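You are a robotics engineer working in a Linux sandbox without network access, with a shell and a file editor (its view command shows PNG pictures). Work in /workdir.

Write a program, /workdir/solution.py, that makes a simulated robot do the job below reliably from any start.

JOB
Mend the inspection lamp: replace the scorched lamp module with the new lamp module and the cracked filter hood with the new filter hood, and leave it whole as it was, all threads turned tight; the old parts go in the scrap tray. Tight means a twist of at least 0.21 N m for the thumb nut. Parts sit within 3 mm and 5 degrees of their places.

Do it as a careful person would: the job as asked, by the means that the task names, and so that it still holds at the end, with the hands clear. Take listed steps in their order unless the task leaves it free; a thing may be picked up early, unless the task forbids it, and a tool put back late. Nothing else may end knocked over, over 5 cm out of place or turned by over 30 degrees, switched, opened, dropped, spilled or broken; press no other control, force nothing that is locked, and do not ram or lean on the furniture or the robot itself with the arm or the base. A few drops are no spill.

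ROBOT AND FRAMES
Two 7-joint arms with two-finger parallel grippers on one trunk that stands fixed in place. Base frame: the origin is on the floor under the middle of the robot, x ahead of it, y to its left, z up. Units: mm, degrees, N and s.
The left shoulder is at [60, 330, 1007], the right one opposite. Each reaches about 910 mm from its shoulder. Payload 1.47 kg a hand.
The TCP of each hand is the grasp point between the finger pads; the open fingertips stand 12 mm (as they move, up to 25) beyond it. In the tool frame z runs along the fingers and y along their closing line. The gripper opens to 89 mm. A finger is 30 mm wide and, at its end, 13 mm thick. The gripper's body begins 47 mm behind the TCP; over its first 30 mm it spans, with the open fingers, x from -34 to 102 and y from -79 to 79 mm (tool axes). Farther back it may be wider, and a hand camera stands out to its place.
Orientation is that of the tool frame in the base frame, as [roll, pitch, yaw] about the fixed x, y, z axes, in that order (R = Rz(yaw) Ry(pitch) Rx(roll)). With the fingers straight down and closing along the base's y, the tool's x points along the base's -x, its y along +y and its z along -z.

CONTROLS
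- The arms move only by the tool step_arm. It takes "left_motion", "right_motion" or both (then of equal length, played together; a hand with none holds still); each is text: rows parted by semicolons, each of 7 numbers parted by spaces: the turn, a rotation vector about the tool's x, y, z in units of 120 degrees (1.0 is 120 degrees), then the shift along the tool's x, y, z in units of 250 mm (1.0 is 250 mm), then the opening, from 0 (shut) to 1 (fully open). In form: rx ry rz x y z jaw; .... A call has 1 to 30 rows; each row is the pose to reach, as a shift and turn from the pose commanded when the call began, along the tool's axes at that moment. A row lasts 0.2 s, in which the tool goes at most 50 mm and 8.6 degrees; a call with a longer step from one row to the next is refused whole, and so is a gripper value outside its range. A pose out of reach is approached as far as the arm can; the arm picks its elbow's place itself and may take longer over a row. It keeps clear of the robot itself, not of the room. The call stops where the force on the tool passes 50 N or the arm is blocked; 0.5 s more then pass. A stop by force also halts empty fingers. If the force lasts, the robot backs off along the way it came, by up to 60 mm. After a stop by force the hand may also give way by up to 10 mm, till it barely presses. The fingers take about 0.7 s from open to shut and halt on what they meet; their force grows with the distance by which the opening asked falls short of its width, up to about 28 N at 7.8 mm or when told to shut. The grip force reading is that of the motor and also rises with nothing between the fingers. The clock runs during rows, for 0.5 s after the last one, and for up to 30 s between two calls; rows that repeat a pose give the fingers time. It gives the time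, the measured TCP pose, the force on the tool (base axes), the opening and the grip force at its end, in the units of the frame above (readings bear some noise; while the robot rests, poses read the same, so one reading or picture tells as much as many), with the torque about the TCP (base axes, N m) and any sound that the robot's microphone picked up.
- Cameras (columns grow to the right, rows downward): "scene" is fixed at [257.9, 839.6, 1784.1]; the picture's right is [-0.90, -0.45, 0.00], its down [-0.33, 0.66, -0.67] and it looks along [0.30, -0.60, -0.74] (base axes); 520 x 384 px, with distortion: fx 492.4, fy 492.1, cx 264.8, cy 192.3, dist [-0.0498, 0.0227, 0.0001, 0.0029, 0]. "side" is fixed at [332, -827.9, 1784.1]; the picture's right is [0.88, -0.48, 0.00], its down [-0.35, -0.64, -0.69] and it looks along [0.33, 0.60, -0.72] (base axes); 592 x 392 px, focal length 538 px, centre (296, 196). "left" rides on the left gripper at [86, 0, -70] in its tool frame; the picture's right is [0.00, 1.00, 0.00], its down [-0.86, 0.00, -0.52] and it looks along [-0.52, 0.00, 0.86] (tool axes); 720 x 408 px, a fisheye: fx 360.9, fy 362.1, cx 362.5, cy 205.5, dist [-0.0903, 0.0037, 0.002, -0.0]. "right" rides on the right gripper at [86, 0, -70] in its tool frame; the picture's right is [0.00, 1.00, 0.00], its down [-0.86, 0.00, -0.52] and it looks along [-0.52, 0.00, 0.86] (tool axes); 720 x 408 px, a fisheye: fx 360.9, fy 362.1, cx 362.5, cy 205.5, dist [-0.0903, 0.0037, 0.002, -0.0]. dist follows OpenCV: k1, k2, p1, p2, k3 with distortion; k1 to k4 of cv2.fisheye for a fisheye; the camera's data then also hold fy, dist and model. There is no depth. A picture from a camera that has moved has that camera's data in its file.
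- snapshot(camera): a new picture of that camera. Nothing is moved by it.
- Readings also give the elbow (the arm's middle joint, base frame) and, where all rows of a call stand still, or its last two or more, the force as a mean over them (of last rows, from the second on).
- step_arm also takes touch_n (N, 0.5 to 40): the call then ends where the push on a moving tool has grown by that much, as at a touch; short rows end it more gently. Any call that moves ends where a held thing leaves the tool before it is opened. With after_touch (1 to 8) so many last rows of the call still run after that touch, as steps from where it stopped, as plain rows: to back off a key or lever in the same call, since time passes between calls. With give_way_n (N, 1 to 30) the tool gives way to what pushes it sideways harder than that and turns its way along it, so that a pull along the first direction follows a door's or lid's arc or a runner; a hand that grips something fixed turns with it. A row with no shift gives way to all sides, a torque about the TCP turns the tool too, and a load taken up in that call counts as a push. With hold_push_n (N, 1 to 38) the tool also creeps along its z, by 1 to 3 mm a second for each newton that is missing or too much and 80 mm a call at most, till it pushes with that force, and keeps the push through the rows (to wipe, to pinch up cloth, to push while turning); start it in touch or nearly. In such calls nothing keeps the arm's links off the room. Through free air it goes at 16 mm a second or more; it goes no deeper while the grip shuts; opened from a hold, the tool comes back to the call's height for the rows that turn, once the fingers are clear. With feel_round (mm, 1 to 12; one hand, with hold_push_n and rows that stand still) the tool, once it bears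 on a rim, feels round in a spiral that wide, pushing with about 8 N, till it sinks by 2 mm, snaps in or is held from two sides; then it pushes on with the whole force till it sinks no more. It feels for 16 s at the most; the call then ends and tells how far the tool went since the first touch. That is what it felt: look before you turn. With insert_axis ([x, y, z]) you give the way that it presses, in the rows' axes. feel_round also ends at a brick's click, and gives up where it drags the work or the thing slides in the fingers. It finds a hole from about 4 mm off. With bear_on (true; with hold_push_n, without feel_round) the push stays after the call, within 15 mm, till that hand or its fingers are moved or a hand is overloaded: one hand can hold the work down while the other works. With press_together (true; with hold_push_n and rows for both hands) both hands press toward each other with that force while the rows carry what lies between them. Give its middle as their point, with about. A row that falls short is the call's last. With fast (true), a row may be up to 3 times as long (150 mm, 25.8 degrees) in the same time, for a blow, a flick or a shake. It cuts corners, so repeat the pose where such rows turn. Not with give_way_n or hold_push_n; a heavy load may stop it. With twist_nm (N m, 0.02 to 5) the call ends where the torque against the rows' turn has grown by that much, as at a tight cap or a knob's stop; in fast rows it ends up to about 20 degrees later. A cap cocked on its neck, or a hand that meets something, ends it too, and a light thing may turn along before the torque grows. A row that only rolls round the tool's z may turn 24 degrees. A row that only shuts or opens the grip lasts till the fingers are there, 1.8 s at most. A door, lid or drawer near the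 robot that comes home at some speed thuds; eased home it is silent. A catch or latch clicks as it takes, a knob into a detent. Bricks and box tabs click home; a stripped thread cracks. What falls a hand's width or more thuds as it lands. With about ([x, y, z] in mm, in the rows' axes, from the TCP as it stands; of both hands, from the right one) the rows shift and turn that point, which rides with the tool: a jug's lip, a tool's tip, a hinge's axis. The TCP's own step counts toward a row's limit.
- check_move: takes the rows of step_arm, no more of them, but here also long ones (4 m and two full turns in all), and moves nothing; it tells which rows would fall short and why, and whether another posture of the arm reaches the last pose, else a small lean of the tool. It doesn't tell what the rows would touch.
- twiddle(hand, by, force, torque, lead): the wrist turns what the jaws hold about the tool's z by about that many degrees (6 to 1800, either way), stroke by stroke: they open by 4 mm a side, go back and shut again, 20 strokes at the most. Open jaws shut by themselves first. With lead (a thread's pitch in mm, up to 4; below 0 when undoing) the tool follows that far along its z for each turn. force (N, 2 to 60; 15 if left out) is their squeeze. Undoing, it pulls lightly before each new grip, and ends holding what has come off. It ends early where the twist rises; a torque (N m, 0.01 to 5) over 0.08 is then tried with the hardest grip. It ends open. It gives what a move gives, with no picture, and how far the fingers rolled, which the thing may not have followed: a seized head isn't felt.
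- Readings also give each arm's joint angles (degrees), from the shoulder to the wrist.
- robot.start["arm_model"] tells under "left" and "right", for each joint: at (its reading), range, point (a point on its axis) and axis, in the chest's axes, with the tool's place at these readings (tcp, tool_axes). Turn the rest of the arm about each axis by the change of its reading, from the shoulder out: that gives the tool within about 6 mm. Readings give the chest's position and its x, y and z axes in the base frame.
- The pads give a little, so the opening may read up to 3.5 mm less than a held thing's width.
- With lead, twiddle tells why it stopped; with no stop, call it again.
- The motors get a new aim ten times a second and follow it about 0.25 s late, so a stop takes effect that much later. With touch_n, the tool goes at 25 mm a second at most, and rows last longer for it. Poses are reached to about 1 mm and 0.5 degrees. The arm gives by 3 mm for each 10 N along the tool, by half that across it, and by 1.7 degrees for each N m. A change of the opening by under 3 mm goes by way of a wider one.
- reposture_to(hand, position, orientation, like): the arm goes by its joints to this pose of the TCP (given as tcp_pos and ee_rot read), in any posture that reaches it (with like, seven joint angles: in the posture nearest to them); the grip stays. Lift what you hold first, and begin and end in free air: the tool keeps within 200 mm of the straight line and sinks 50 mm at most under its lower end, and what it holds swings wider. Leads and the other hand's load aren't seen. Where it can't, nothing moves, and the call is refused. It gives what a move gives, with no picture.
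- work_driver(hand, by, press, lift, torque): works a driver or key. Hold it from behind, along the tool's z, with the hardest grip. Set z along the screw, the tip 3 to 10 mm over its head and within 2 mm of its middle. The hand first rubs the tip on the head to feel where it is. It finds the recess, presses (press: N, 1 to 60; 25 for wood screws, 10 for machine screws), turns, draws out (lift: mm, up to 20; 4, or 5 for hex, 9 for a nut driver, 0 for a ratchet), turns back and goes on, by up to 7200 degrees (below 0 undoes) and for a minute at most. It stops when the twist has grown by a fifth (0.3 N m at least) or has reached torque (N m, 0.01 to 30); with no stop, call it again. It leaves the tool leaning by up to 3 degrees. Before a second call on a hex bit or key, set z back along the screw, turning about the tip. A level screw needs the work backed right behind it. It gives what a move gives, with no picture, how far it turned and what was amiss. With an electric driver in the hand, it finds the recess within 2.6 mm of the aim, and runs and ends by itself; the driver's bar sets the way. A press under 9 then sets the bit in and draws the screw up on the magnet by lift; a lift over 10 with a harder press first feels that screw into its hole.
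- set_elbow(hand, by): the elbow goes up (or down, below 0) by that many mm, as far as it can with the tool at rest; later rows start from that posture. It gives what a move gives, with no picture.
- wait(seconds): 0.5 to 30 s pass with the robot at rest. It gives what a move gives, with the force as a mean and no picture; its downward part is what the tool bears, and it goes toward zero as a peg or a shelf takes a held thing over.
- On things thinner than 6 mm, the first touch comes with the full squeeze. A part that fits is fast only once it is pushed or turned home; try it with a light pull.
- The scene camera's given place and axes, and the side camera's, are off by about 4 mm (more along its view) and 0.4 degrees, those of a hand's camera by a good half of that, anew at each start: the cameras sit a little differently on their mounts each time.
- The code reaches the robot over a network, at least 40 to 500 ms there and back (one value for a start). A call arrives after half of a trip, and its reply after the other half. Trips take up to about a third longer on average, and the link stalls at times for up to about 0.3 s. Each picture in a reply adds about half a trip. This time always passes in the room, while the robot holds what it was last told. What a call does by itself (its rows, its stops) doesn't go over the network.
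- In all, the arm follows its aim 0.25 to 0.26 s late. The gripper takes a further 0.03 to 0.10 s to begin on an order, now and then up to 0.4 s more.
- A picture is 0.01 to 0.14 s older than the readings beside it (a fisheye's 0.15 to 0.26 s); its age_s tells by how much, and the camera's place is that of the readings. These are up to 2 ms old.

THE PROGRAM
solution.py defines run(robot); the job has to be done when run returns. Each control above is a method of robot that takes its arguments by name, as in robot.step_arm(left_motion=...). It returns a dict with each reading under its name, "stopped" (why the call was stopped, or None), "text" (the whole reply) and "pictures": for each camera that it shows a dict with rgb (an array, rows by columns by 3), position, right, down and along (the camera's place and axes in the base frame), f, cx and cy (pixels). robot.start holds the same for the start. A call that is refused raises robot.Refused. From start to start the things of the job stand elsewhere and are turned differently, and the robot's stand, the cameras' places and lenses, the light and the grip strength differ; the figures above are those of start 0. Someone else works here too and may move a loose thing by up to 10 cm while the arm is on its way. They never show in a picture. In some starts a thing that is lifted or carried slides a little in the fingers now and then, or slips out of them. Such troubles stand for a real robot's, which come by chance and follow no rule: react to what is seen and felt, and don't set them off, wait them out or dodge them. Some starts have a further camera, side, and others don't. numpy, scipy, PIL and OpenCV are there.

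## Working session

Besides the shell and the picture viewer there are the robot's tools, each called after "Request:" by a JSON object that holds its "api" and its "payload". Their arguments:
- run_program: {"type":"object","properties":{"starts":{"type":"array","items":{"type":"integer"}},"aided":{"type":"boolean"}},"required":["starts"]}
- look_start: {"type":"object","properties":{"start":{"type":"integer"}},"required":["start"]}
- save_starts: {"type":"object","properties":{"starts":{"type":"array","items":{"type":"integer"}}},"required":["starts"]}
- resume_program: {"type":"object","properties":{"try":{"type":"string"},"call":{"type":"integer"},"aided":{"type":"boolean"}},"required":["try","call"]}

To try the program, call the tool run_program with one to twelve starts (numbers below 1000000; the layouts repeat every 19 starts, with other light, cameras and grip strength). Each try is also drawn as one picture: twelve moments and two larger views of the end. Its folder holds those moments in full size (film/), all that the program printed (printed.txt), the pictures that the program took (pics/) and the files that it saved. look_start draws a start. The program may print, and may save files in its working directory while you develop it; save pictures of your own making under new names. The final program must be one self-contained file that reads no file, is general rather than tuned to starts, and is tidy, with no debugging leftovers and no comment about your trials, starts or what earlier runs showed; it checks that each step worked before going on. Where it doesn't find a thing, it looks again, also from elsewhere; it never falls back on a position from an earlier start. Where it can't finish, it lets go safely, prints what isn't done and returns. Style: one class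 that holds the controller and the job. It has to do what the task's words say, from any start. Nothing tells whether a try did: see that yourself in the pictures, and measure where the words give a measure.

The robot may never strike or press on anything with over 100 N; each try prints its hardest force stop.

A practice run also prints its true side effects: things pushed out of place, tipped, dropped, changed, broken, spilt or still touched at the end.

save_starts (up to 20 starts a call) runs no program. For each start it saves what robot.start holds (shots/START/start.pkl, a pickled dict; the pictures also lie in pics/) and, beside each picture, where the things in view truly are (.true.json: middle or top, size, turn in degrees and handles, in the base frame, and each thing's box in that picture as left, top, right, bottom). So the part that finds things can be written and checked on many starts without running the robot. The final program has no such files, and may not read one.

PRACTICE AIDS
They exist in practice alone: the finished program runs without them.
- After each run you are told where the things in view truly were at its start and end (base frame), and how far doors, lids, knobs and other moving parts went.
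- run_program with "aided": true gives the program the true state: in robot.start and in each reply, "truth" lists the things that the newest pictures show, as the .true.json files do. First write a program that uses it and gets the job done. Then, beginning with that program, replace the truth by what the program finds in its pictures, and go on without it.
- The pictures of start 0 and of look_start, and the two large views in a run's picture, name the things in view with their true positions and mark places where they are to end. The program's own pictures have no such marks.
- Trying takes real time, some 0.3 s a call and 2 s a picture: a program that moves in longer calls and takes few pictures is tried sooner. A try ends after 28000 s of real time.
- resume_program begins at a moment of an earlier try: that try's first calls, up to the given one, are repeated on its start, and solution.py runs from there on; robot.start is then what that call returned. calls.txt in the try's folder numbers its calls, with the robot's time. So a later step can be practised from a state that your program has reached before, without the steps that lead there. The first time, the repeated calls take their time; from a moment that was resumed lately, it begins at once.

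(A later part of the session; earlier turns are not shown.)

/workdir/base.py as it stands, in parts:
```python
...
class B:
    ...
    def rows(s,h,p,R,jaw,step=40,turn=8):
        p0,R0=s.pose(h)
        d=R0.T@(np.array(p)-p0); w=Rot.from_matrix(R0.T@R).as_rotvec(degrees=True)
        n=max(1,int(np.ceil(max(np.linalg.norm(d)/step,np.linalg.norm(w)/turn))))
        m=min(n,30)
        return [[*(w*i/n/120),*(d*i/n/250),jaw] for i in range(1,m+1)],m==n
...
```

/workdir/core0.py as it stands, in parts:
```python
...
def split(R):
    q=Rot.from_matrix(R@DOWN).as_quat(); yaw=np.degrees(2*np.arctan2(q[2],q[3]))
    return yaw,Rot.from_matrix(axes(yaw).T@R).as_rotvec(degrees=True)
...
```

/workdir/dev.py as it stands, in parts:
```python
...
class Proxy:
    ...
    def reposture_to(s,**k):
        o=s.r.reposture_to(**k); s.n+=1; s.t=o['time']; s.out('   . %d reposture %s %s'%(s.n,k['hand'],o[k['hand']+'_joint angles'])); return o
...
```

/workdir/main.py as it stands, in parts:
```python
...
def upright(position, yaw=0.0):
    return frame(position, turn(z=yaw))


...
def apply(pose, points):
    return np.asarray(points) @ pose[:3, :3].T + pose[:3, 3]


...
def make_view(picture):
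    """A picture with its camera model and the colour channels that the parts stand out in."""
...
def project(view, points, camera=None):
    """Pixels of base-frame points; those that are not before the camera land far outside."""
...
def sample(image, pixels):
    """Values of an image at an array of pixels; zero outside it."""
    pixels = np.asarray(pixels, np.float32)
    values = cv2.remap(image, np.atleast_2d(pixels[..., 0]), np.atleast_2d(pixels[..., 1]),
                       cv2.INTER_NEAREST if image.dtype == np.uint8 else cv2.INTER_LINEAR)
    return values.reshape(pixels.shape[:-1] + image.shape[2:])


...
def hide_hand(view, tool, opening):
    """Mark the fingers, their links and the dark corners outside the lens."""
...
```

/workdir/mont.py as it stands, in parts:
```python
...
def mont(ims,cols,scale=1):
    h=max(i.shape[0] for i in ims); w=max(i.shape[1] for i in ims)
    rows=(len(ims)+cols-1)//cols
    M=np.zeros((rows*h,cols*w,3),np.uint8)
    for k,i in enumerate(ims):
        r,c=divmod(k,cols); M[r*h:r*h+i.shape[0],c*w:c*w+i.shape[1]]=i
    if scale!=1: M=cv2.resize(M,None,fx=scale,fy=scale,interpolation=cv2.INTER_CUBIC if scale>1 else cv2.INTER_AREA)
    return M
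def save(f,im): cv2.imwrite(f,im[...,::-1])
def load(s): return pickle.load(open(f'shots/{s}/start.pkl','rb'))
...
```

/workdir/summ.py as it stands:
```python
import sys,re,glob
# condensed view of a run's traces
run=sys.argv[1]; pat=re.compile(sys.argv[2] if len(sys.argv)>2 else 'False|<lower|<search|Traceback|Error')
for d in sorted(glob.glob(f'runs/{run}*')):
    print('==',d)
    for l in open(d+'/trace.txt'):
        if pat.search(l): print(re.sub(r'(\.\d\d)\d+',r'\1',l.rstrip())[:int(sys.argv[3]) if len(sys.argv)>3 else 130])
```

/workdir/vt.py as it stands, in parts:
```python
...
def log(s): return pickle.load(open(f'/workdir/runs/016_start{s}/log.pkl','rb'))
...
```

View /workdir/runs/024_start14/film.png

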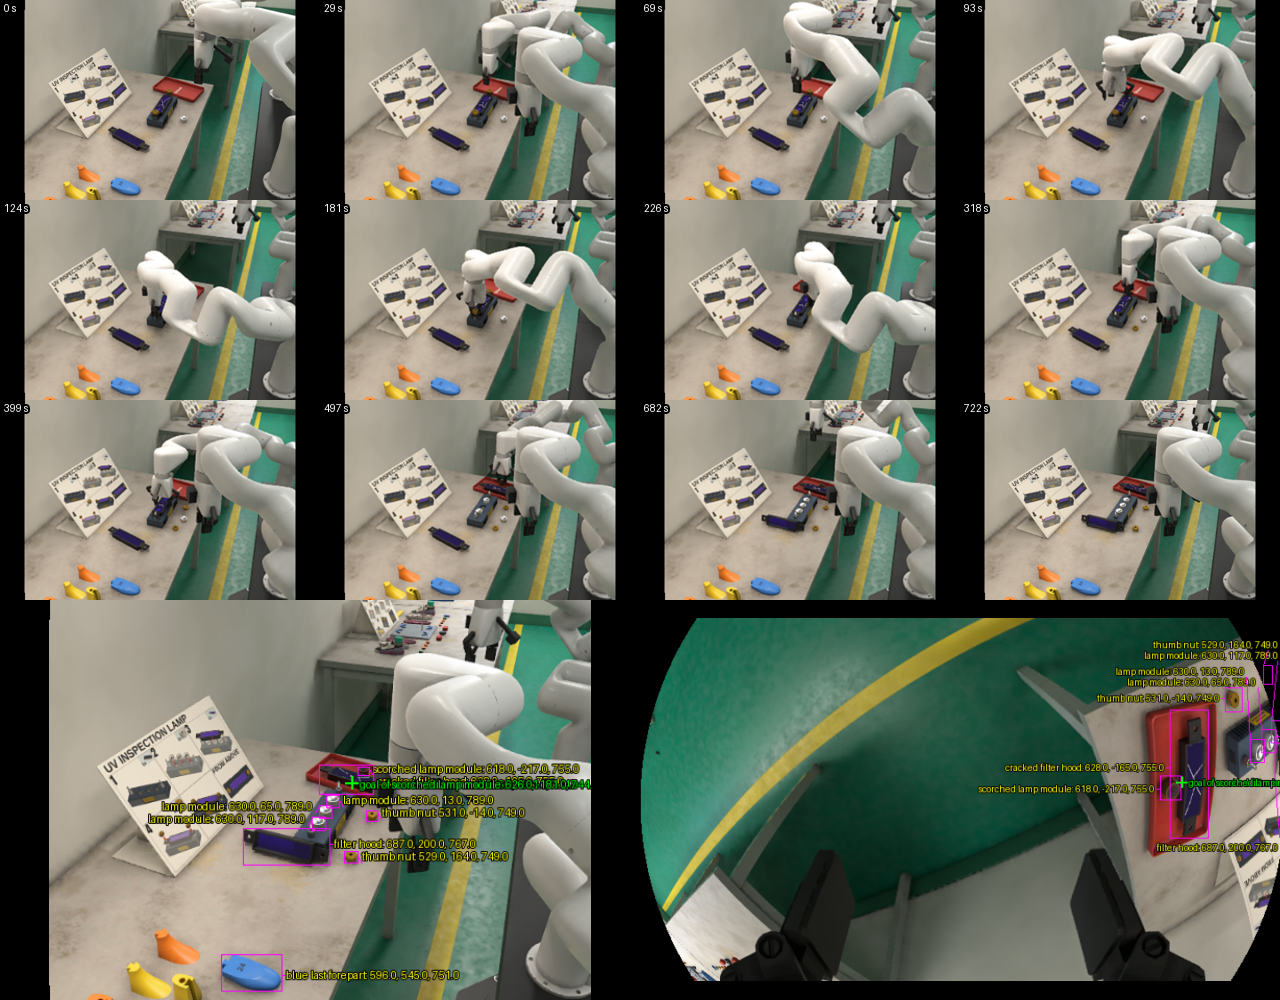

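```bash
cd /workdir && python3 summ.py 024 'EXC|slipped|left the tool|reposture' 170 | awk '/==/{print} /EXC|left the tool/{print} /reposture/{n++} END{print n}'; echo; head -50 runs/024_start15/trace.txt | cut -c1-190 | grep -v "File\|~~\|\^\^" | tail -32
```

```text
== runs/024_start0
== runs/024_start1
 368.1 EXC InterruptedError('the cracked hood has slipped out of the right hand')
== runs/024_start10
== runs/024_start11
== runs/024_start14
 594.5    . 315 l n=14  z=907.3 w=0.0 F=[ 0.1 -0.4  0.7] Mz=0.02 stopped in row 9 (left hand): the held thing left the tool; the comman ['heard: thud'] q=[-43  56  82  93
 594.5 EXC InterruptedError('the new hood has slipped out of the left hand')
 716.6 EXC RuntimeError('the new hood is nowhere to be seen')
== runs/024_start15
  69.1 EXC Refused('it found no way there; nothing moved')Traceback (most recent call last):
== runs/024_start16
== runs/024_start17
== runs/024_start18
== runs/024_start5
 573.7    . 312 l n=10 {'touch_n': 8} z=788.8 w=0.3 F=[-0.8  0.3 -0.5] Mz=-0.01 stopped in row 10 (left hand): the held thing left the tool; the comma  q=[-63  61  77 113
 573.7 EXC InterruptedError('the new hood has slipped out of the left hand')
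== runs/024_start7
== runs/024_start8
46

   8.4 >calibrate right
  10.9    . 3 l n=8  z=1057.0 w=88.8 F=[-1.2  0.1  0.2] Mz=0.02   q=[  51  -57  -45  128  -36   97 -133]
  15.7    . 4 reposture left [-106.6, 76.9, 135.4, 125.4, -49.3, 115.5, -116.1]
  18.6    . 5 r n=10  z=1076.7 w=88.8 F=[-0.2 -0.8 -0.3] Mz=-0.03   q=[ -61   54  116  102  -48  104 -126]
  23.6    . 8 r n=5  z=1074.9 w=88.8 F=[-0.6  0.1  0.8] Mz=0.00   q=[ -35   46  102   90  -45   98 -117]
  28.1    . 11 r n=7  z=898.7 w=88.8 F=[-0.3 -0.5 -0.3] Mz=-0.01   q=[ -28   60   83   92  -60   83 -116]
  34.3    . 14 r n=12  z=901.9 w=88.8 F=[ 0.4  0.7 -0.3] Mz=-0.05   q=[-27  49  73  94 -48  75 -31]
  39.9    . 17 r n=12  z=900.4 w=88.8 F=[-0.3  0.2  1.1] Mz=-0.03   q=[-20  38  58  95 -34  67  52]
  45.5    . 20 r n=12  z=900.6 w=88.8 F=[ 0.2  0.1 -0.7] Mz=-0.03   q=[ -9  30  43  96 -23  63 134]
  49.3    . 23 r n=1  z=900.6 w=0.0 F=[ 0.3 -0.1  0.3] Mz=0.03   q=[ -9  30  42  96 -23  63 135]
  51.7    . 24 r n=7 {'touch_n': 5} z=871.1 w=0.0 F=[ 0.7 -0.4  0.6] Mz=-0.01   q=[ -9  32  41  98 -24  59 135]
  54.8    . 25 r n=19 {'touch_n': 4} z=852.2 w=0.0 F=[ 0.  -0.7 -0.3] Mz=0.00 stopped in row 11 (right hand): the force on the tool changed by as mu  q=[ -8  34  40  99 -25  57 136]
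  55.9    . 26 r n=1  z=855.0 w=0.0 F=[ 0.3 -0.1 -0.1] Mz=0.00   q=[ -8  34  40  98 -25  57 136]
  58.3    . 27 r n=11 {'touch_n': 4} z=852.5 w=0.0 F=[-0.8 -0.9  0.2] Mz=0.05 stopped in row 8 (right hand): the force on the tool changed by as muc  q=[ -8  34  40  99 -25  57 136]
  58.3 <feel_height 827.5849285583488   [0.96 386] [0.92 1025]
  59.7    . 28 r n=2  z=886.4 w=0.0 F=[-0.9 -0.3 -0.7] Mz=-0.01   q=[ -8  30  41  98 -22  61 134]
  59.7 <calibrate  lamp at [580.3  14.9 782.1] err [ 0.3 -0.1  0.1] tilt 0 dyaw 0.1 
  59.7 >calibrate left
  60.9    . 29 r n=1  z=890.0 w=0.0 F=[-0.2 -0.6  1. ] Mz=0.01   q=[ -8  30  41  97 -22  61 134]
  68.0    . 30 r n=30  z=1049.8 w=0.0 F=[0.5 0.2 0.9] Mz=-0.02   q=[ -24  -32    2  132    1   79 -164]
  69.1    . 31 r n=1  z=1057.1 w=0.0 F=[-1.3 -0.1  0.5] Mz=-0.01   q=[ -24  -32    1  132    1   81 -173]
  69.1 EXC Refused('it found no way there; nothing moved')Traceback (most recent call last):
    try: r=f(s,*a,**k)
    views = self.survey(hand, [(x, y + SIDES[hand] * aside) for aside in (230, 80)])
    return [self.look_at(hand, np.array([x, y, self.table]), tool_axes(0), (-90, 0, SURVEY_HEIGHT))
    self.travel(hand, frame(point - rotation @ place, rotation))
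    self.park("left" if hand == "right" else "right")
    self.reading.update(self.robot.reposture_to(hand=hand, position=self.reading[f"{hand}_tcp_pos"],
                                                orientation=self.reading[f"{hand}_ee_rot"], like=ELBOW_OUT))
    o=s.r.reposture_to(**k); s.n+=1; s.t=o['time']; s.out('   . %d reposture %s %s'%(s.n,k['hand'],o[k['hand']+'_joint angles'])); return o
    return self._answer()
```

```bash
cd /workdir && cat > slides.py <<'E'
import sys,re,glob
for d in sorted(sum([glob.glob(f'runs/{r}*') for r in sys.argv[1:]],[])):
    out=[];last={}
    for l in open(d+'/trace.txt'):
        m=re.match(r'\s*([\d.]+) >lift (.*)',l)
        if m: last.pop(m[2],None); t0=float(m[1])
        m=re.match(r'\s*([\d.]+) <release \S* (.*?) at',l)
        if m: last.pop(m[2],None)
        m=re.match(r'\s*([\d.]+) <sits_well (\S+) (.*?) at .* hold \[(.*?)\]',l)
        if m:
            z=float(m[4].split()[2])
            if m[3] in last and abs(z-last[m[3]])>2.5: out.append('%s %+.0f'%(m[3],z-last[m[3]]))
            if m[3] not in last: out.append('') if 0 else None
            last[m[3]]=z
        if 'EXC Interr' in l: out.append('OUT '+l.split("'")[1][4:20])
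    print(d,out)
E
python3 slides.py 021 022 023 024; ls runs/024_start14 runs/024_start14/film; cat kin.py | head -60
```

```text
runs/021_start0 []
runs/021_start1 []
runs/021_start10 []
runs/021_start18 []
runs/021_start3 []
runs/021_start7 []
runs/022_start3 []
runs/023_start1 []
runs/023_start11 []
runs/023_start12 []
runs/023_start13 []
runs/023_start14 []
runs/023_start2 []
runs/023_start3 []
runs/023_start4 []
runs/023_start5 []
runs/023_start6 []
runs/023_start8 []
runs/023_start9 []
runs/024_start0 []
runs/024_start1 ['OUT cracked hood has']
runs/024_start10 []
runs/024_start11 []
runs/024_start14 ['scorched module +3', 'new module +3', 'OUT new hood has sli']
runs/024_start15 []
runs/024_start16 []
runs/024_start17 ['scorched module +3']
runs/024_start18 []
runs/024_start5 ['OUT new hood has sli']
runs/024_start7 []
runs/024_start8 []
runs/024_start14:
calls.txt
film
film.png
log.pkl
pics
printed.txt
solution.py
trace.txt

runs/024_start14/film:
00_0s.png
01_29s.png
02_69s.png
03_93s.png
04_124s.png
05_181s.png
06_226s.png
07_318s.png
08_399s.png
09_497s.png
10_682s.png
11_722s.png
import pickle,numpy as np
from scipy.optimize import least_squares
from main import *
d=pickle.load(open('/workdir/shots/3/start.pkl','rb'))
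def fk(h,q):
    m=d['arm_model'][h]; T=np.eye(4); pts=[]
    for p,a,q0,qq in zip(m['point'],m['axis'],m['at'],q):
        p=np.array(p); a=np.array(a)/norm(a); pts.append(apply(T,p)+[0,0,1007])
        T=T@frame(p,turn(*(a*(qq-q0))))@frame(-p)
    return frame([0,0,1007])@T@frame(m['tcp'],np.array(m['tool_axes']).T),pts
def ik(h,pos,q0,fix):
    lo,hi=np.array(d['arm_model'][h]['range']).T
    free=[k for k in range(6) if k not in fix]
    def full(x):
        q=np.array(q0,float); q[free]=x
        for k,v in fix.items(): q[k]=v
        return q
    def r(x):
        T,_=fk(h,full(x)); return np.r_[T[:3,3]-pos,300*T[:2,2]]
    s=least_squares(r,np.array(q0,float)[free],bounds=(lo[free],hi[free])); return full(s.x),norm(s.fun)
if __name__=='__main__':
    np.set_printoptions(suppress=True,precision=0,linewidth=200)
    for pos in [(530,-83,890),(530,-83,845),(580,-135,890),(580,-135,812),(480,-135,812),(480,-37,845),(480,-85,812),(680,-85,812),(432,0,775)]:
        print(pos)
        for q1 in (120,150,165,175):
            q,e=ik('left',pos,[q1,-60,-40,100,-20,70,0],{0:q1}); print('   ',q,round(e,1),fk('left',q)[1][3])
```

```bash
cd /workdir && grep -n "EXC" -B12 -A12 runs/024_start1/trace.txt | cut -c1-200 | head -40; grep -h "sits_well\|>lift" runs/023_start5/trace.txt runs/023_start14/trace.txt | cut -c1-130 | head -50; cat runs/023_start5/printed.txt; grep -c . runs/023_start*/printed.txt; grep -h reposture runs/024_start*/trace.txt | wc -l
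```

```text
192- 350.4    . 194 r n=10  z=890.3 w=64.1 F=[0.2 0.  0.5] Mz=-0.01   q=[-38  55  81 100 -56  77 -35]
193- 351.6 <track True cracked hood at [ 580.  -134.1  798.4] err [-0.   0.9 -0.6] tilt 0 dyaw 0.0 0.12 8] [0.14 9] [0.97 63] [0.97 63] [0.95 72]
194- 354.7    . 197 r n=5 {'touch_n': 5} z=843.1 w=64.1 F=[ 0.2  0.1 -0.9] Mz=-0.01   q=[-37  58  77 102 -60  73 -34]
195- 355.8 <track True cracked hood at [ 579.9 -134.   798.4] err [-0.1  1.  -0.6] tilt 0 dyaw 0.0 .14 9] [0.97 63] [0.97 63] [0.95 72] [0.97 74]
196- 358.9    . 200 r n=10 {'touch_n': 5} z=812.7 w=64.1 F=[-0.3 -0.3  0.1] Mz=0.01   q=[-36  60  74 103 -62  70 -33]
197- 360.1 <track True cracked hood at [ 580.1 -134.1  798.4] err [ 0.1  0.9 -0.6] tilt 0 dyaw 0.0 97 63] [0.97 63] [0.95 72] [0.97 74] [0.81 50]
198- 361.2    . 203 r n=1  z=813.1 w=64.1 F=[0.7 0.5 0.3] Mz=-0.03   q=[-36  60  74 103 -62  70 -33]
199- 363.0    . 204 r n=1  z=813.2 w=50.0 F=[ 0.1  0.3 -0.5] Mz=0.06   q=[-36  61  75 102 -63  71 -33]
200- 363.0 <close_on True cracked hood at [ 580.1 -134.1  798.4] err [ 0.1  0.9 -0.6] tilt 0 dyaw 0.0 
201- 363.0 >lift cracked hood
202- 365.7    . 205 r n=10 {'touch_n': 8} z=838.1 w=50.0 F=[ 0.1  0.1 -1.5] Mz=0.03   q=[-37  59  77 102 -60  73 -34]
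203- 366.9    . 206 r n=3  z=890.0 w=50.6 F=[-0.1  1.  -0.2] Mz=0.01   q=[-38  56  82  99 -56  78 -35]
204: 368.1 EXC InterruptedError('the cracked hood has slipped out of the right hand')
205- 368.1 >search cracked hood
206- 371.2    . 208 r n=12  z=1068.9 w=89.1 F=[-0.5  0.2  0. ] Mz=0.00   q=[ -56   59  116  102  -52  105 -121]
207- 374.4    . 211 r n=5  z=1069.4 w=89.1 F=[ 0.4 -1.1 -0.6] Mz=0.00   q=[ -35   52  106   91  -51  102 -114]
208- 375.5 <track True lamp at [ 580.3 -134.3  781.9] err [ 0.3  0.7 -0.1] tilt 0 dyaw 0.1 97 63] [0.95 72] [0.97 74] [0.81 50] [0.83 76]
209- 375.5 <identify True cracked hood at [ 580.  -134.7  798.4] err [ 1.   0.3 -0.6] tilt 0 dyaw -0.1 44] [0.98 149] [0.95 144] [0.98 149] [0.95 144]
210- 375.5 <search None cracked hood at [ 580.  -134.7  798.4] err [ 1.   0.3 -0.6] tilt 0 dyaw -0.1 
211- 375.5 >fetch cracked hood
212- 375.5  plan ('right', -90, (0, 0, 3.0)) 0.0s
213- 375.5 >close_on cracked hood
214- 379.1    . 214 r n=12  z=889.1 w=64.0 F=[-1.1  0.1  1. ] Mz=-0.02   q=[-38  53  79 100 -54  76 -36]
215- 380.2 <track True cracked hood at [ 579.5 -134.5  798.4] err [ 0.5  0.5 -0.6] tilt 0 dyaw 0.0 49] [0.95 144] [0.98 149] [0.95 144] [0.95 72]
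216- 383.1    . 217 r n=5 {'touch_n': 5} z=842.6 w=64.0 F=[0.7 0.  0.1] Mz=-0.01   q=[-36  55  75 102 -57  71 -35]
felt right 827.38 seen 826.43
felt left 827.58 seen 825.67
the new hood has slipped out of the left hand
the lamp is mended
time 1036.2
runs/023_start1/printed.txt:4
runs/023_start11/printed.txt:27
runs/023_start12/printed.txt:4
runs/023_start13/printed.txt:4
runs/023_start14/printed.txt:5
runs/023_start2/printed.txt:4
runs/023_start3/printed.txt:5
runs/023_start4/printed.txt:4
runs/023_start5/printed.txt:5
runs/023_start6/printed.txt:4
runs/023_start8/printed.txt:27
runs/023_start9/printed.txt:4
46
```

```bash
cd /workdir && ls runs/024_start14/pics | tail -50 | tr '\n' ' '; cat mont.py vt.py | head -60; python3 - <<'E'
import pickle
L=pickle.load(open('/workdir/runs/024_start14/log.pkl','rb'))
for e in L[-22:]:
    print(e['n'],e['hand'],e['tool'][:3,3].round(), e['tag'])
print([t for t in L[-20]['truth'] if 'hood' in t['name']])
E
```

```text
349_left.json 349_left.png 353_left.json 353_left.png 359_left.json 359_left.png 363_left.json 363_left.png 366_left.json 366_left.png 369_left.json 369_left.png 372_left.json 372_left.png 375_left.json 375_left.png 379_left.json 379_left.png 382_left.json 382_left.png 386_right.json 386_right.png 389_right.json 389_right.png 392_right.json 392_right.png 398_left.json 398_left.png 401_left.json 401_left.png 404_left.json 404_left.png 408_right.json 408_right.png 412_right.json 412_right.png 416_right.json 416_right.png 420_left.json 420_left.png 423_left.json 423_left.png 426_left.json 426_left.png 430_right.json 430_right.png 433_right.json 433_right.png 436_right.json 436_right.png import sys,pickle,numpy as np,cv2
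def mont(ims,cols,scale=1):
    h=max(i.shape[0] for i in ims); w=max(i.shape[1] for i in ims)
    rows=(len(ims)+cols-1)//cols
    M=np.zeros((rows*h,cols*w,3),np.uint8)
    for k,i in enumerate(ims):
        r,c=divmod(k,cols); M[r*h:r*h+i.shape[0],c*w:c*w+i.shape[1]]=i
    if scale!=1: M=cv2.resize(M,None,fx=scale,fy=scale,interpolation=cv2.INTER_CUBIC if scale>1 else cv2.INTER_AREA)
    return M
def save(f,im): cv2.imwrite(f,im[...,::-1])
def load(s): return pickle.load(open(f'shots/{s}/start.pkl','rb'))
if __name__=='__main__':
    ims=[load(s)['pictures']['scene']['rgb'] for s in range(19)]
    save('v/scenesA.png',mont(ims[:9],3)); save('v/scenesB.png',mont(ims[9:],4))
import pickle,glob,json,sys
for f in ('a_geometry','b_pictures','c_edges','d_parts'): exec(open(f'/workdir/src/{f}.py').read())
from mont import mont,save
STARTS=(1,2,3,4,5,6,8,9,10,11,13,14)
def log(s): return pickle.load(open(f'/workdir/runs/016_start{s}/log.pkl','rb'))
def view_of(l,mount=None):
    v=make_view(l['pic']); 
    if mount is not None: v.camera=v.camera@mount
    hide_hand(v,l['tool'],l['width']); return v
def tr(l,name):
    for t in l['truth']:
        if t['name']==name: return t
def tpose(t): return upright(np.array(t['centre'])-[0,0,t['size'][2]/2],t['yaw'])
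def draw(v,model,pose,z=4,pad=15,box=None):
    edges=model(apply(inv(pose),v.camera[:3,3])); rows=np.vstack([r for _,r in edges]); px=project(v,apply(pose,rows[:,:3]))
    H,W=v.clear.shape; ok=(px[:,0]>0)&(px[:,0]<W)&(px[:,1]>0)&(px[:,1]<H)
    if box is None:
        if not ok.any(): return np.zeros((10,10,3),np.uint8)
        x0,y0=np.maximum(px[ok].min(0)-pad,0).astype(int); x1,y1=(px[ok].max(0)+pad).astype(int)
    else: x0,y0,x1,y1=box
    im=np.clip(v.rgb*160,0,255).astype(np.uint8); im[v.clear==0]=im[v.clear==0]//2+[0,40,40]
    im=cv2.resize(im[y0:y1,x0:x1],None,fx=z,fy=z,interpolation=cv2.INTER_CUBIC)
    for p in px[ok]: cv2.circle(im,tuple(np.round(((p-[x0,y0]+.5)*z-.5)).astype(int)),1,(0,255,0),-1)
    return im
318 left [ 530.  150. 1070.] search
321 left [ 531.  271. 1070.] search
324 left [ 600.  270. 1067.] search
327 left [ 598.  150. 1069.] search
330 left [ 540.   64. 1070.] search
333 left [ 538.  196. 1070.] search
336 left [ 539.  325. 1068.] search
340 right [ 544.   64. 1068.] search
343 right [ 539.  -60. 1069.] search
346 right [ 540. -196. 1068.] search
351 left [ 642.   72. 1070.] search
354 left [ 651.  195. 1070.] search
357 left [ 652.  324. 1071.] search
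361 right [ 590.   27. 1071.] search
365 right [ 643.  -66. 1069.] search
368 right [ 650. -193. 1070.] search
372 left [ 450.   66. 1071.] search
375 left [ 448.  196. 1068.] search
378 left [ 450.  325. 1069.] search
382 right [ 450.   65. 1073.] search
385 right [ 448.  -63. 1069.] search
388 right [ 454. -194. 1069.] search
[{'name': 'filter hood', 'centre': [687.0, 200.0, 767.0], 'size': [226.0, 50.0, 22.0], 'yaw': -1.0, 'tilt': 115, 'foot_top_z': [740.0, 795.0]}, {'name': 'cracked filter hood', 'centre': [628.0, -165.0, 755.0], 'size': [226.0, 50.0, 22.0], 'yaw': -11.0, 'tilt': 0, 'foot_top_z': [744.0, 766.0]}]
```

```bash
cd /workdir && python3 - <<'E'
import cv2,glob
from mont import *
fs=sorted(glob.glob('runs/024_start14/pics/*.png'))[-22:]
ims=[cv2.imread(fs[k])[...,::-1] for k in (0,1,2,3,6,12)]
save('v/tipped.png',mont(ims,2))
print(fs[:3])
E
```

```text
['runs/024_start14/pics/363_left.png', 'runs/024_start14/pics/366_left.png', 'runs/024_start14/pics/369_left.png']
```

View /workdir/v/tipped.png

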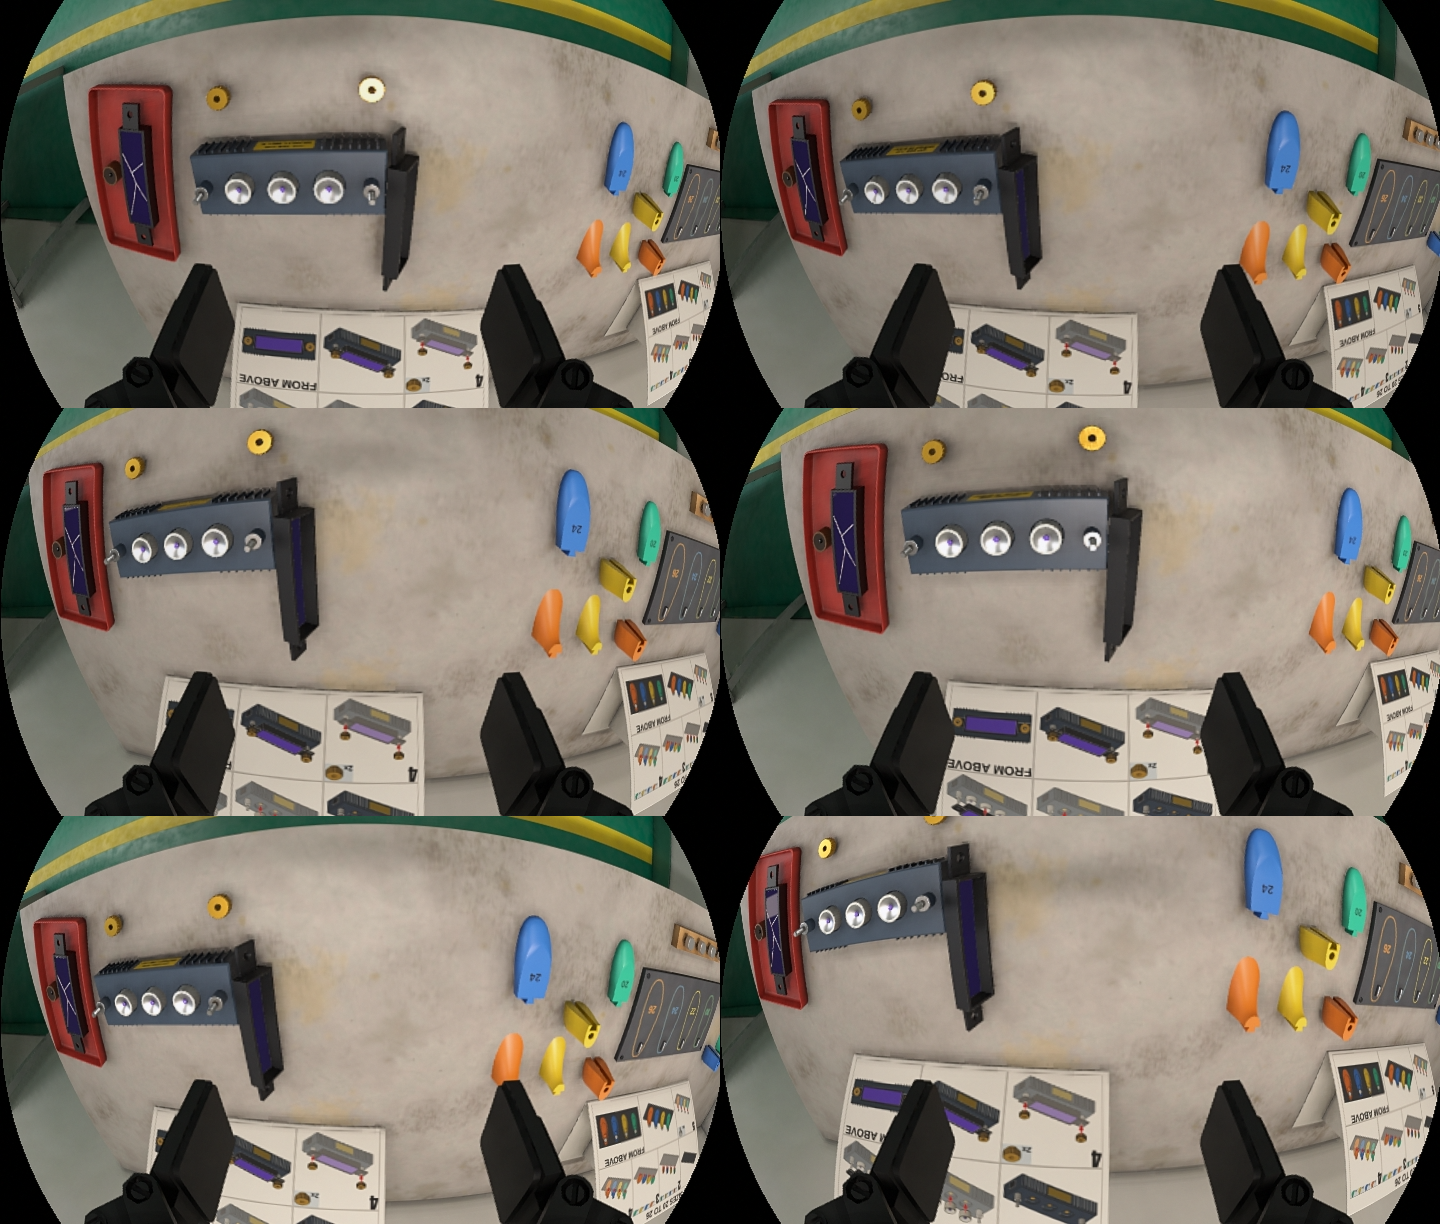

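```bash
cd /workdir && cat > rv.py <<'E'
# offline helpers: views of a dev run
import pickle,glob,json,cv2,numpy as np
from main import *
from mont import mont,save
np.set_printoptions(suppress=True,precision=1,linewidth=200)
def entries(run):
    L=pickle.load(open(f'/workdir/runs/{run}/log.pkl','rb'))
    fs=sorted(glob.glob(f'/workdir/runs/{run}/pics/*.png'),key=lambda f:int(f.split('/')[-1].split('_')[0]))[-len(L):]
    for l,f in zip(L,fs): l['file']=f
    return L
def view_of(l,masked=True):
    v=make_view({**l['pic'],'rgb':cv2.imread(l['file'])[...,::-1]}); v.camera=v.camera@l['mount']
    if masked: hide_hand(v,l['tool'],l['width'])
    return v
def tr(l,name):
    for t in l['truth']:
        if t['name']==name: return t
def draw(v,model,pose,z=3,pad=15):
    edges=model(apply(inv(pose),v.camera[:3,3])); rows=np.vstack([r for _,r in edges]); px=project(v,apply(pose,rows[:,:3]))
    H,W=v.clear.shape; ok=(px[:,0]>0)&(px[:,0]<W)&(px[:,1]>0)&(px[:,1]<H)
    if not ok.any(): return np.zeros((10,10,3),np.uint8)
    x0,y0=np.maximum(px[ok].min(0)-pad,0).astype(int); x1,y1=(px[ok].max(0)+pad).astype(int)
    im=np.clip(np.sqrt(np.maximum(v.rgb,0))*200,0,255).astype(np.uint8); im[v.clear==0]=im[v.clear==0]//2+[0,40,40]
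    im=cv2.resize(im[y0:y1,x0:x1],None,fx=z,fy=z,interpolation=cv2.INTER_CUBIC)
    for p in px[ok]: cv2.circle(im,tuple(np.round(((p-[x0,y0]+.5)*z-.5)).astype(int)),1,(0,255,0),-1)
    return im
E
python3 - <<'E'
import sys; sys.path.insert(0,'/workdir')
from rv import *
L=entries('024_start14')
print([(k,l['tag'][-18:]) for k,l in enumerate(L)][-32:-20])
# rectified top view of the new hood lying flat
l=L[-26]; v=view_of(l); t=tr(l,'filter hood'); P=upright(np.array(t['centre'])-[0,0,11],t['yaw']); print(t,l['tool'][:3,3])
ims=[]
for l in (L[-26],L[1],L[6],L[7]):
  v=view_of(l)
  xs=np.arange(-125,125,.25); ys=np.arange(-35,35,.25)
  pts=np.array([[x,y,22] for y in ys for x in xs]); px=project(v,apply(P,pts)).reshape(len(ys),len(xs),2)
  im=np.clip(np.sqrt(np.maximum(sample(v.rgb,px),0))*230,0,255).astype(np.uint8)
  for x in range(-120,121,10): im[:8 if x%50 else 16,int((x+125)*4)]=(255,0,0)
  for y in range(-30,31,5): im[int((y+35)*4),:8 if y%10 else 16]=(255,0,0)
  ims.append(im)
save('v/hoodtop.png',mont([ims[0],ims[2],ims[3]],1))
E
```

```text
[(46, 'tch/lift/sits_well'), (47, 'measure'), (48, 'measure'), (49, 'sits_well'), (50, 'in/lower/sits_well'), (51, 'press_in/release'), (52, 'fetch/close_on'), (53, 'fetch/close_on'), (54, 'fetch/close_on'), (55, 'tch/lift/sits_well'), (56, 'search'), (57, 'search')]
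{'name': 'filter hood', 'centre': [706.0, 308.0, 751.0], 'size': [226.0, 50.0, 22.0], 'yaw': -15.0, 'tilt': 0, 'foot_top_z': [740.0, 762.0]} [707.5 309.3 888.4]
```

View /workdir/v/hoodtop.png

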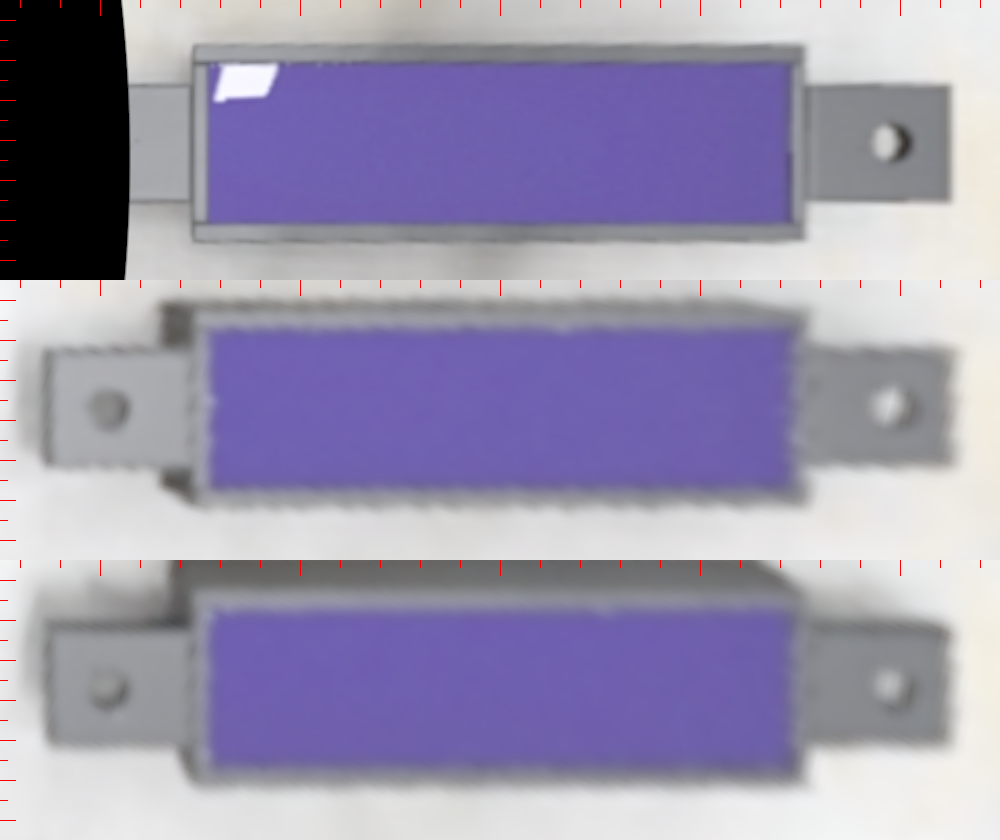

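```bash
cd /workdir && sed -n 246,282p src/e_robot.py; python3 - <<'E'
import pickle
d=pickle.load(open('/workdir/shots/3/start.pkl','rb'))
for h in ('left','right'): print(h,d['arm_model'][h]['range'])
E
```

```text
    def identify(self, views, part):
        """Find a part anywhere in the views: two of them must agree, and it must rest on something."""
        loose = part is not self.lamp and part is not self.tray
        levels = (0, SOCKET_FLOOR + 4, NUT_SEAT) if loose and part.pose is not None else (0,)
        sights = [(view, pose) for view in views for level in levels
                  for pose in self.guesses(view, part, self.table + level)
                  if level == 0 or self.over(self.lamp, pose, 10)]
        twins = [other for other in self.parts
                 if other is not part and other.edges is part.edges and other.pose is not None]
        freedom = (6, 6, 10, 0, 0, 0) if part.round else (6, 6, 10, 3, 3, 5) if loose else (6, 6, 0, 0, 0, 5)
        matches = []
        for (first, pose), (second, other) in combinations(sights, 2):
            if (first is second or norm((pose - other)[:3, 3]) > 14
                    or any(norm((pose - known.pose)[:3, 3]) < 14 for known in matches)):
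                continue
            found = fit([first, second], part.edges, pose, freedom, reach=8)
            height = found.pose[2, 3] - self.table
            rests = (-5 < height < 6 or self.over(self.tray, found.pose, 10) and 0 < height < 30
                     or self.over(self.lamp, found.pose, 10) and 0 < height < STUD_TOP + 5)
            if (rests and found.share > part.least + 0.1 and found.doubt < 2.5
                    and all(apart(found.pose, twin.pose) > 20 for twin in twins)):
                floors = ([TRAY_FLOOR] if loose and self.over(self.tray, found.pose) else
                          LAMP_LEVELS if loose and self.over(self.lamp, found.pose) else [0.0])
                floor = min(floors, key=lambda level: abs(level - height))
                if abs(height - floor) < (3 if floors is LAMP_LEVELS else 6) and tilt(found.pose) < 4:
                    flat = upright([*found.pose[:2, 3], self.table + floor], heading(found.pose[:, 0]))
                    found = fit([first, second], part.edges, flat, np.multiply(freedom, (1, 1, 0, 0, 0, 1)), reach=6)
                matches.append(found)
        if not matches:
            return False
        best = min(matches, key=lambda f: -f.share if part.pose is None else apart(f.pose, part.pose))
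        self.put_down(part, best.pose)
        return True

    def search(self, part):
        """Look for a part where it was last seen, then all over the table."""
left [[-175.0, 175.0], [-116.0, 118.0], [-175.0, 175.0], [-3.0, 181.0], [-175.0, 175.0], [-95.0, 178.0], [-175.0, 175.0]]
right [[-175.0, 175.0], [-116.0, 118.0], [-175.0, 175.0], [-3.0, 181.0], [-175.0, 175.0], [-95.0, 178.0], [-175.0, 175.0]]
```

```bash
cd /workdir && grep -n "" runs/024_start15/calls.txt | tail -8 | cut -c1-150; cat > solution.py <<'E'
import numpy as np
def run(robot):
    r=robot.start
    print(r['right_tcp_pos'],r['right_ee_rot'],r['right_joint angles'])
    like=[-105, 60, 135, 125, -40, 100, -80]
    for k in range(3):
        try:
            o=robot.reposture_to(hand='right',position=r['right_tcp_pos'],orientation=r['right_ee_rot'],like=like); print(k,'ok',o['right_joint angles']); return
        except robot.Refused as e: print(k,e)
    for d in ((0,0,30),(40,0,0),(0,-40,0)):
        try:
            o=robot.reposture_to(hand='right',position=list(np.add(r['right_tcp_pos'],d)),orientation=r['right_ee_rot'],like=like); print(d,'ok',o['right_joint angles']); return
        except robot.Refused as e: print(d,e)
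E
```

```text
26:26 55.9 s step_arm
27:27 58.3 s step_arm
28:28 59.7 s step_arm
29:29 60.9 s step_arm
30:30 68.0 s step_arm
31:31 69.1 s step_arm
32:32 70.8 s step_arm
33:33 75.9 s reposture_to
```

Request:
{"api": "resume_program", "payload": {"try": "024_start15", "call": 31}}

```text
start 15: the program ran to its end; ended at 72 s after 1 calls; force stops 0; side effects: none; picture: runs/025_start15/film.png
truly, at the start (base frame, mm): filter hood middle [472.0, 170.0, 751.0], turned 89.0 degrees; lamp module middle [465.0, 348.0, 751.0], turned 1.0 degrees; thumb nut middle [580.0, 113.0, 819.0], turned -90.0 degrees; thumb nut middle [580.0, -83.0, 819.0], turned -90.0 degrees; cracked filter hood middle [580.0, 15.0, 799.0], turned -90.0 degrees; tray top [610.0, -230.0, 744.0], turned -78.0 degrees; lamp housing middle [580.0, 15.0, 782.0], turned -90.0 degrees; blue last forepart middle [546.0, 495.0, 751.0], turned -180.0 degrees
truly, at the end (base frame, mm): filter hood middle [472.0, 170.0, 751.0], turned 89.0 degrees; lamp module middle [465.0, 348.0, 751.0], turned 1.0 degrees; thumb nut middle [580.0, 113.0, 819.0], turned -90.0 degrees; thumb nut middle [580.0, -83.0, 819.0], turned -90.0 degrees; cracked filter hood middle [580.0, 15.0, 799.0], turned -90.0 degrees; tray top [610.0, -230.0, 744.0], turned -78.0 degrees; blue last forepart middle [546.0, 495.0, 751.0], turned -180.0 degrees; yellow last heel middle [629.0, 585.0, 774.0], turned 180.0 degrees; green last forepart middle [552.0, 670.0, 751.0], turned 180.0 degrees
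[352.2, -448.9, 1057.3] [180.0, 0.3, 150.0] [-24.0, -32.3, 1.4, 131.7, 0.7, 80.4, -172.9]
0 ok [-106.8, 76.4, 135.4, 125.7, -49.3, 114.8, -116.2]
```

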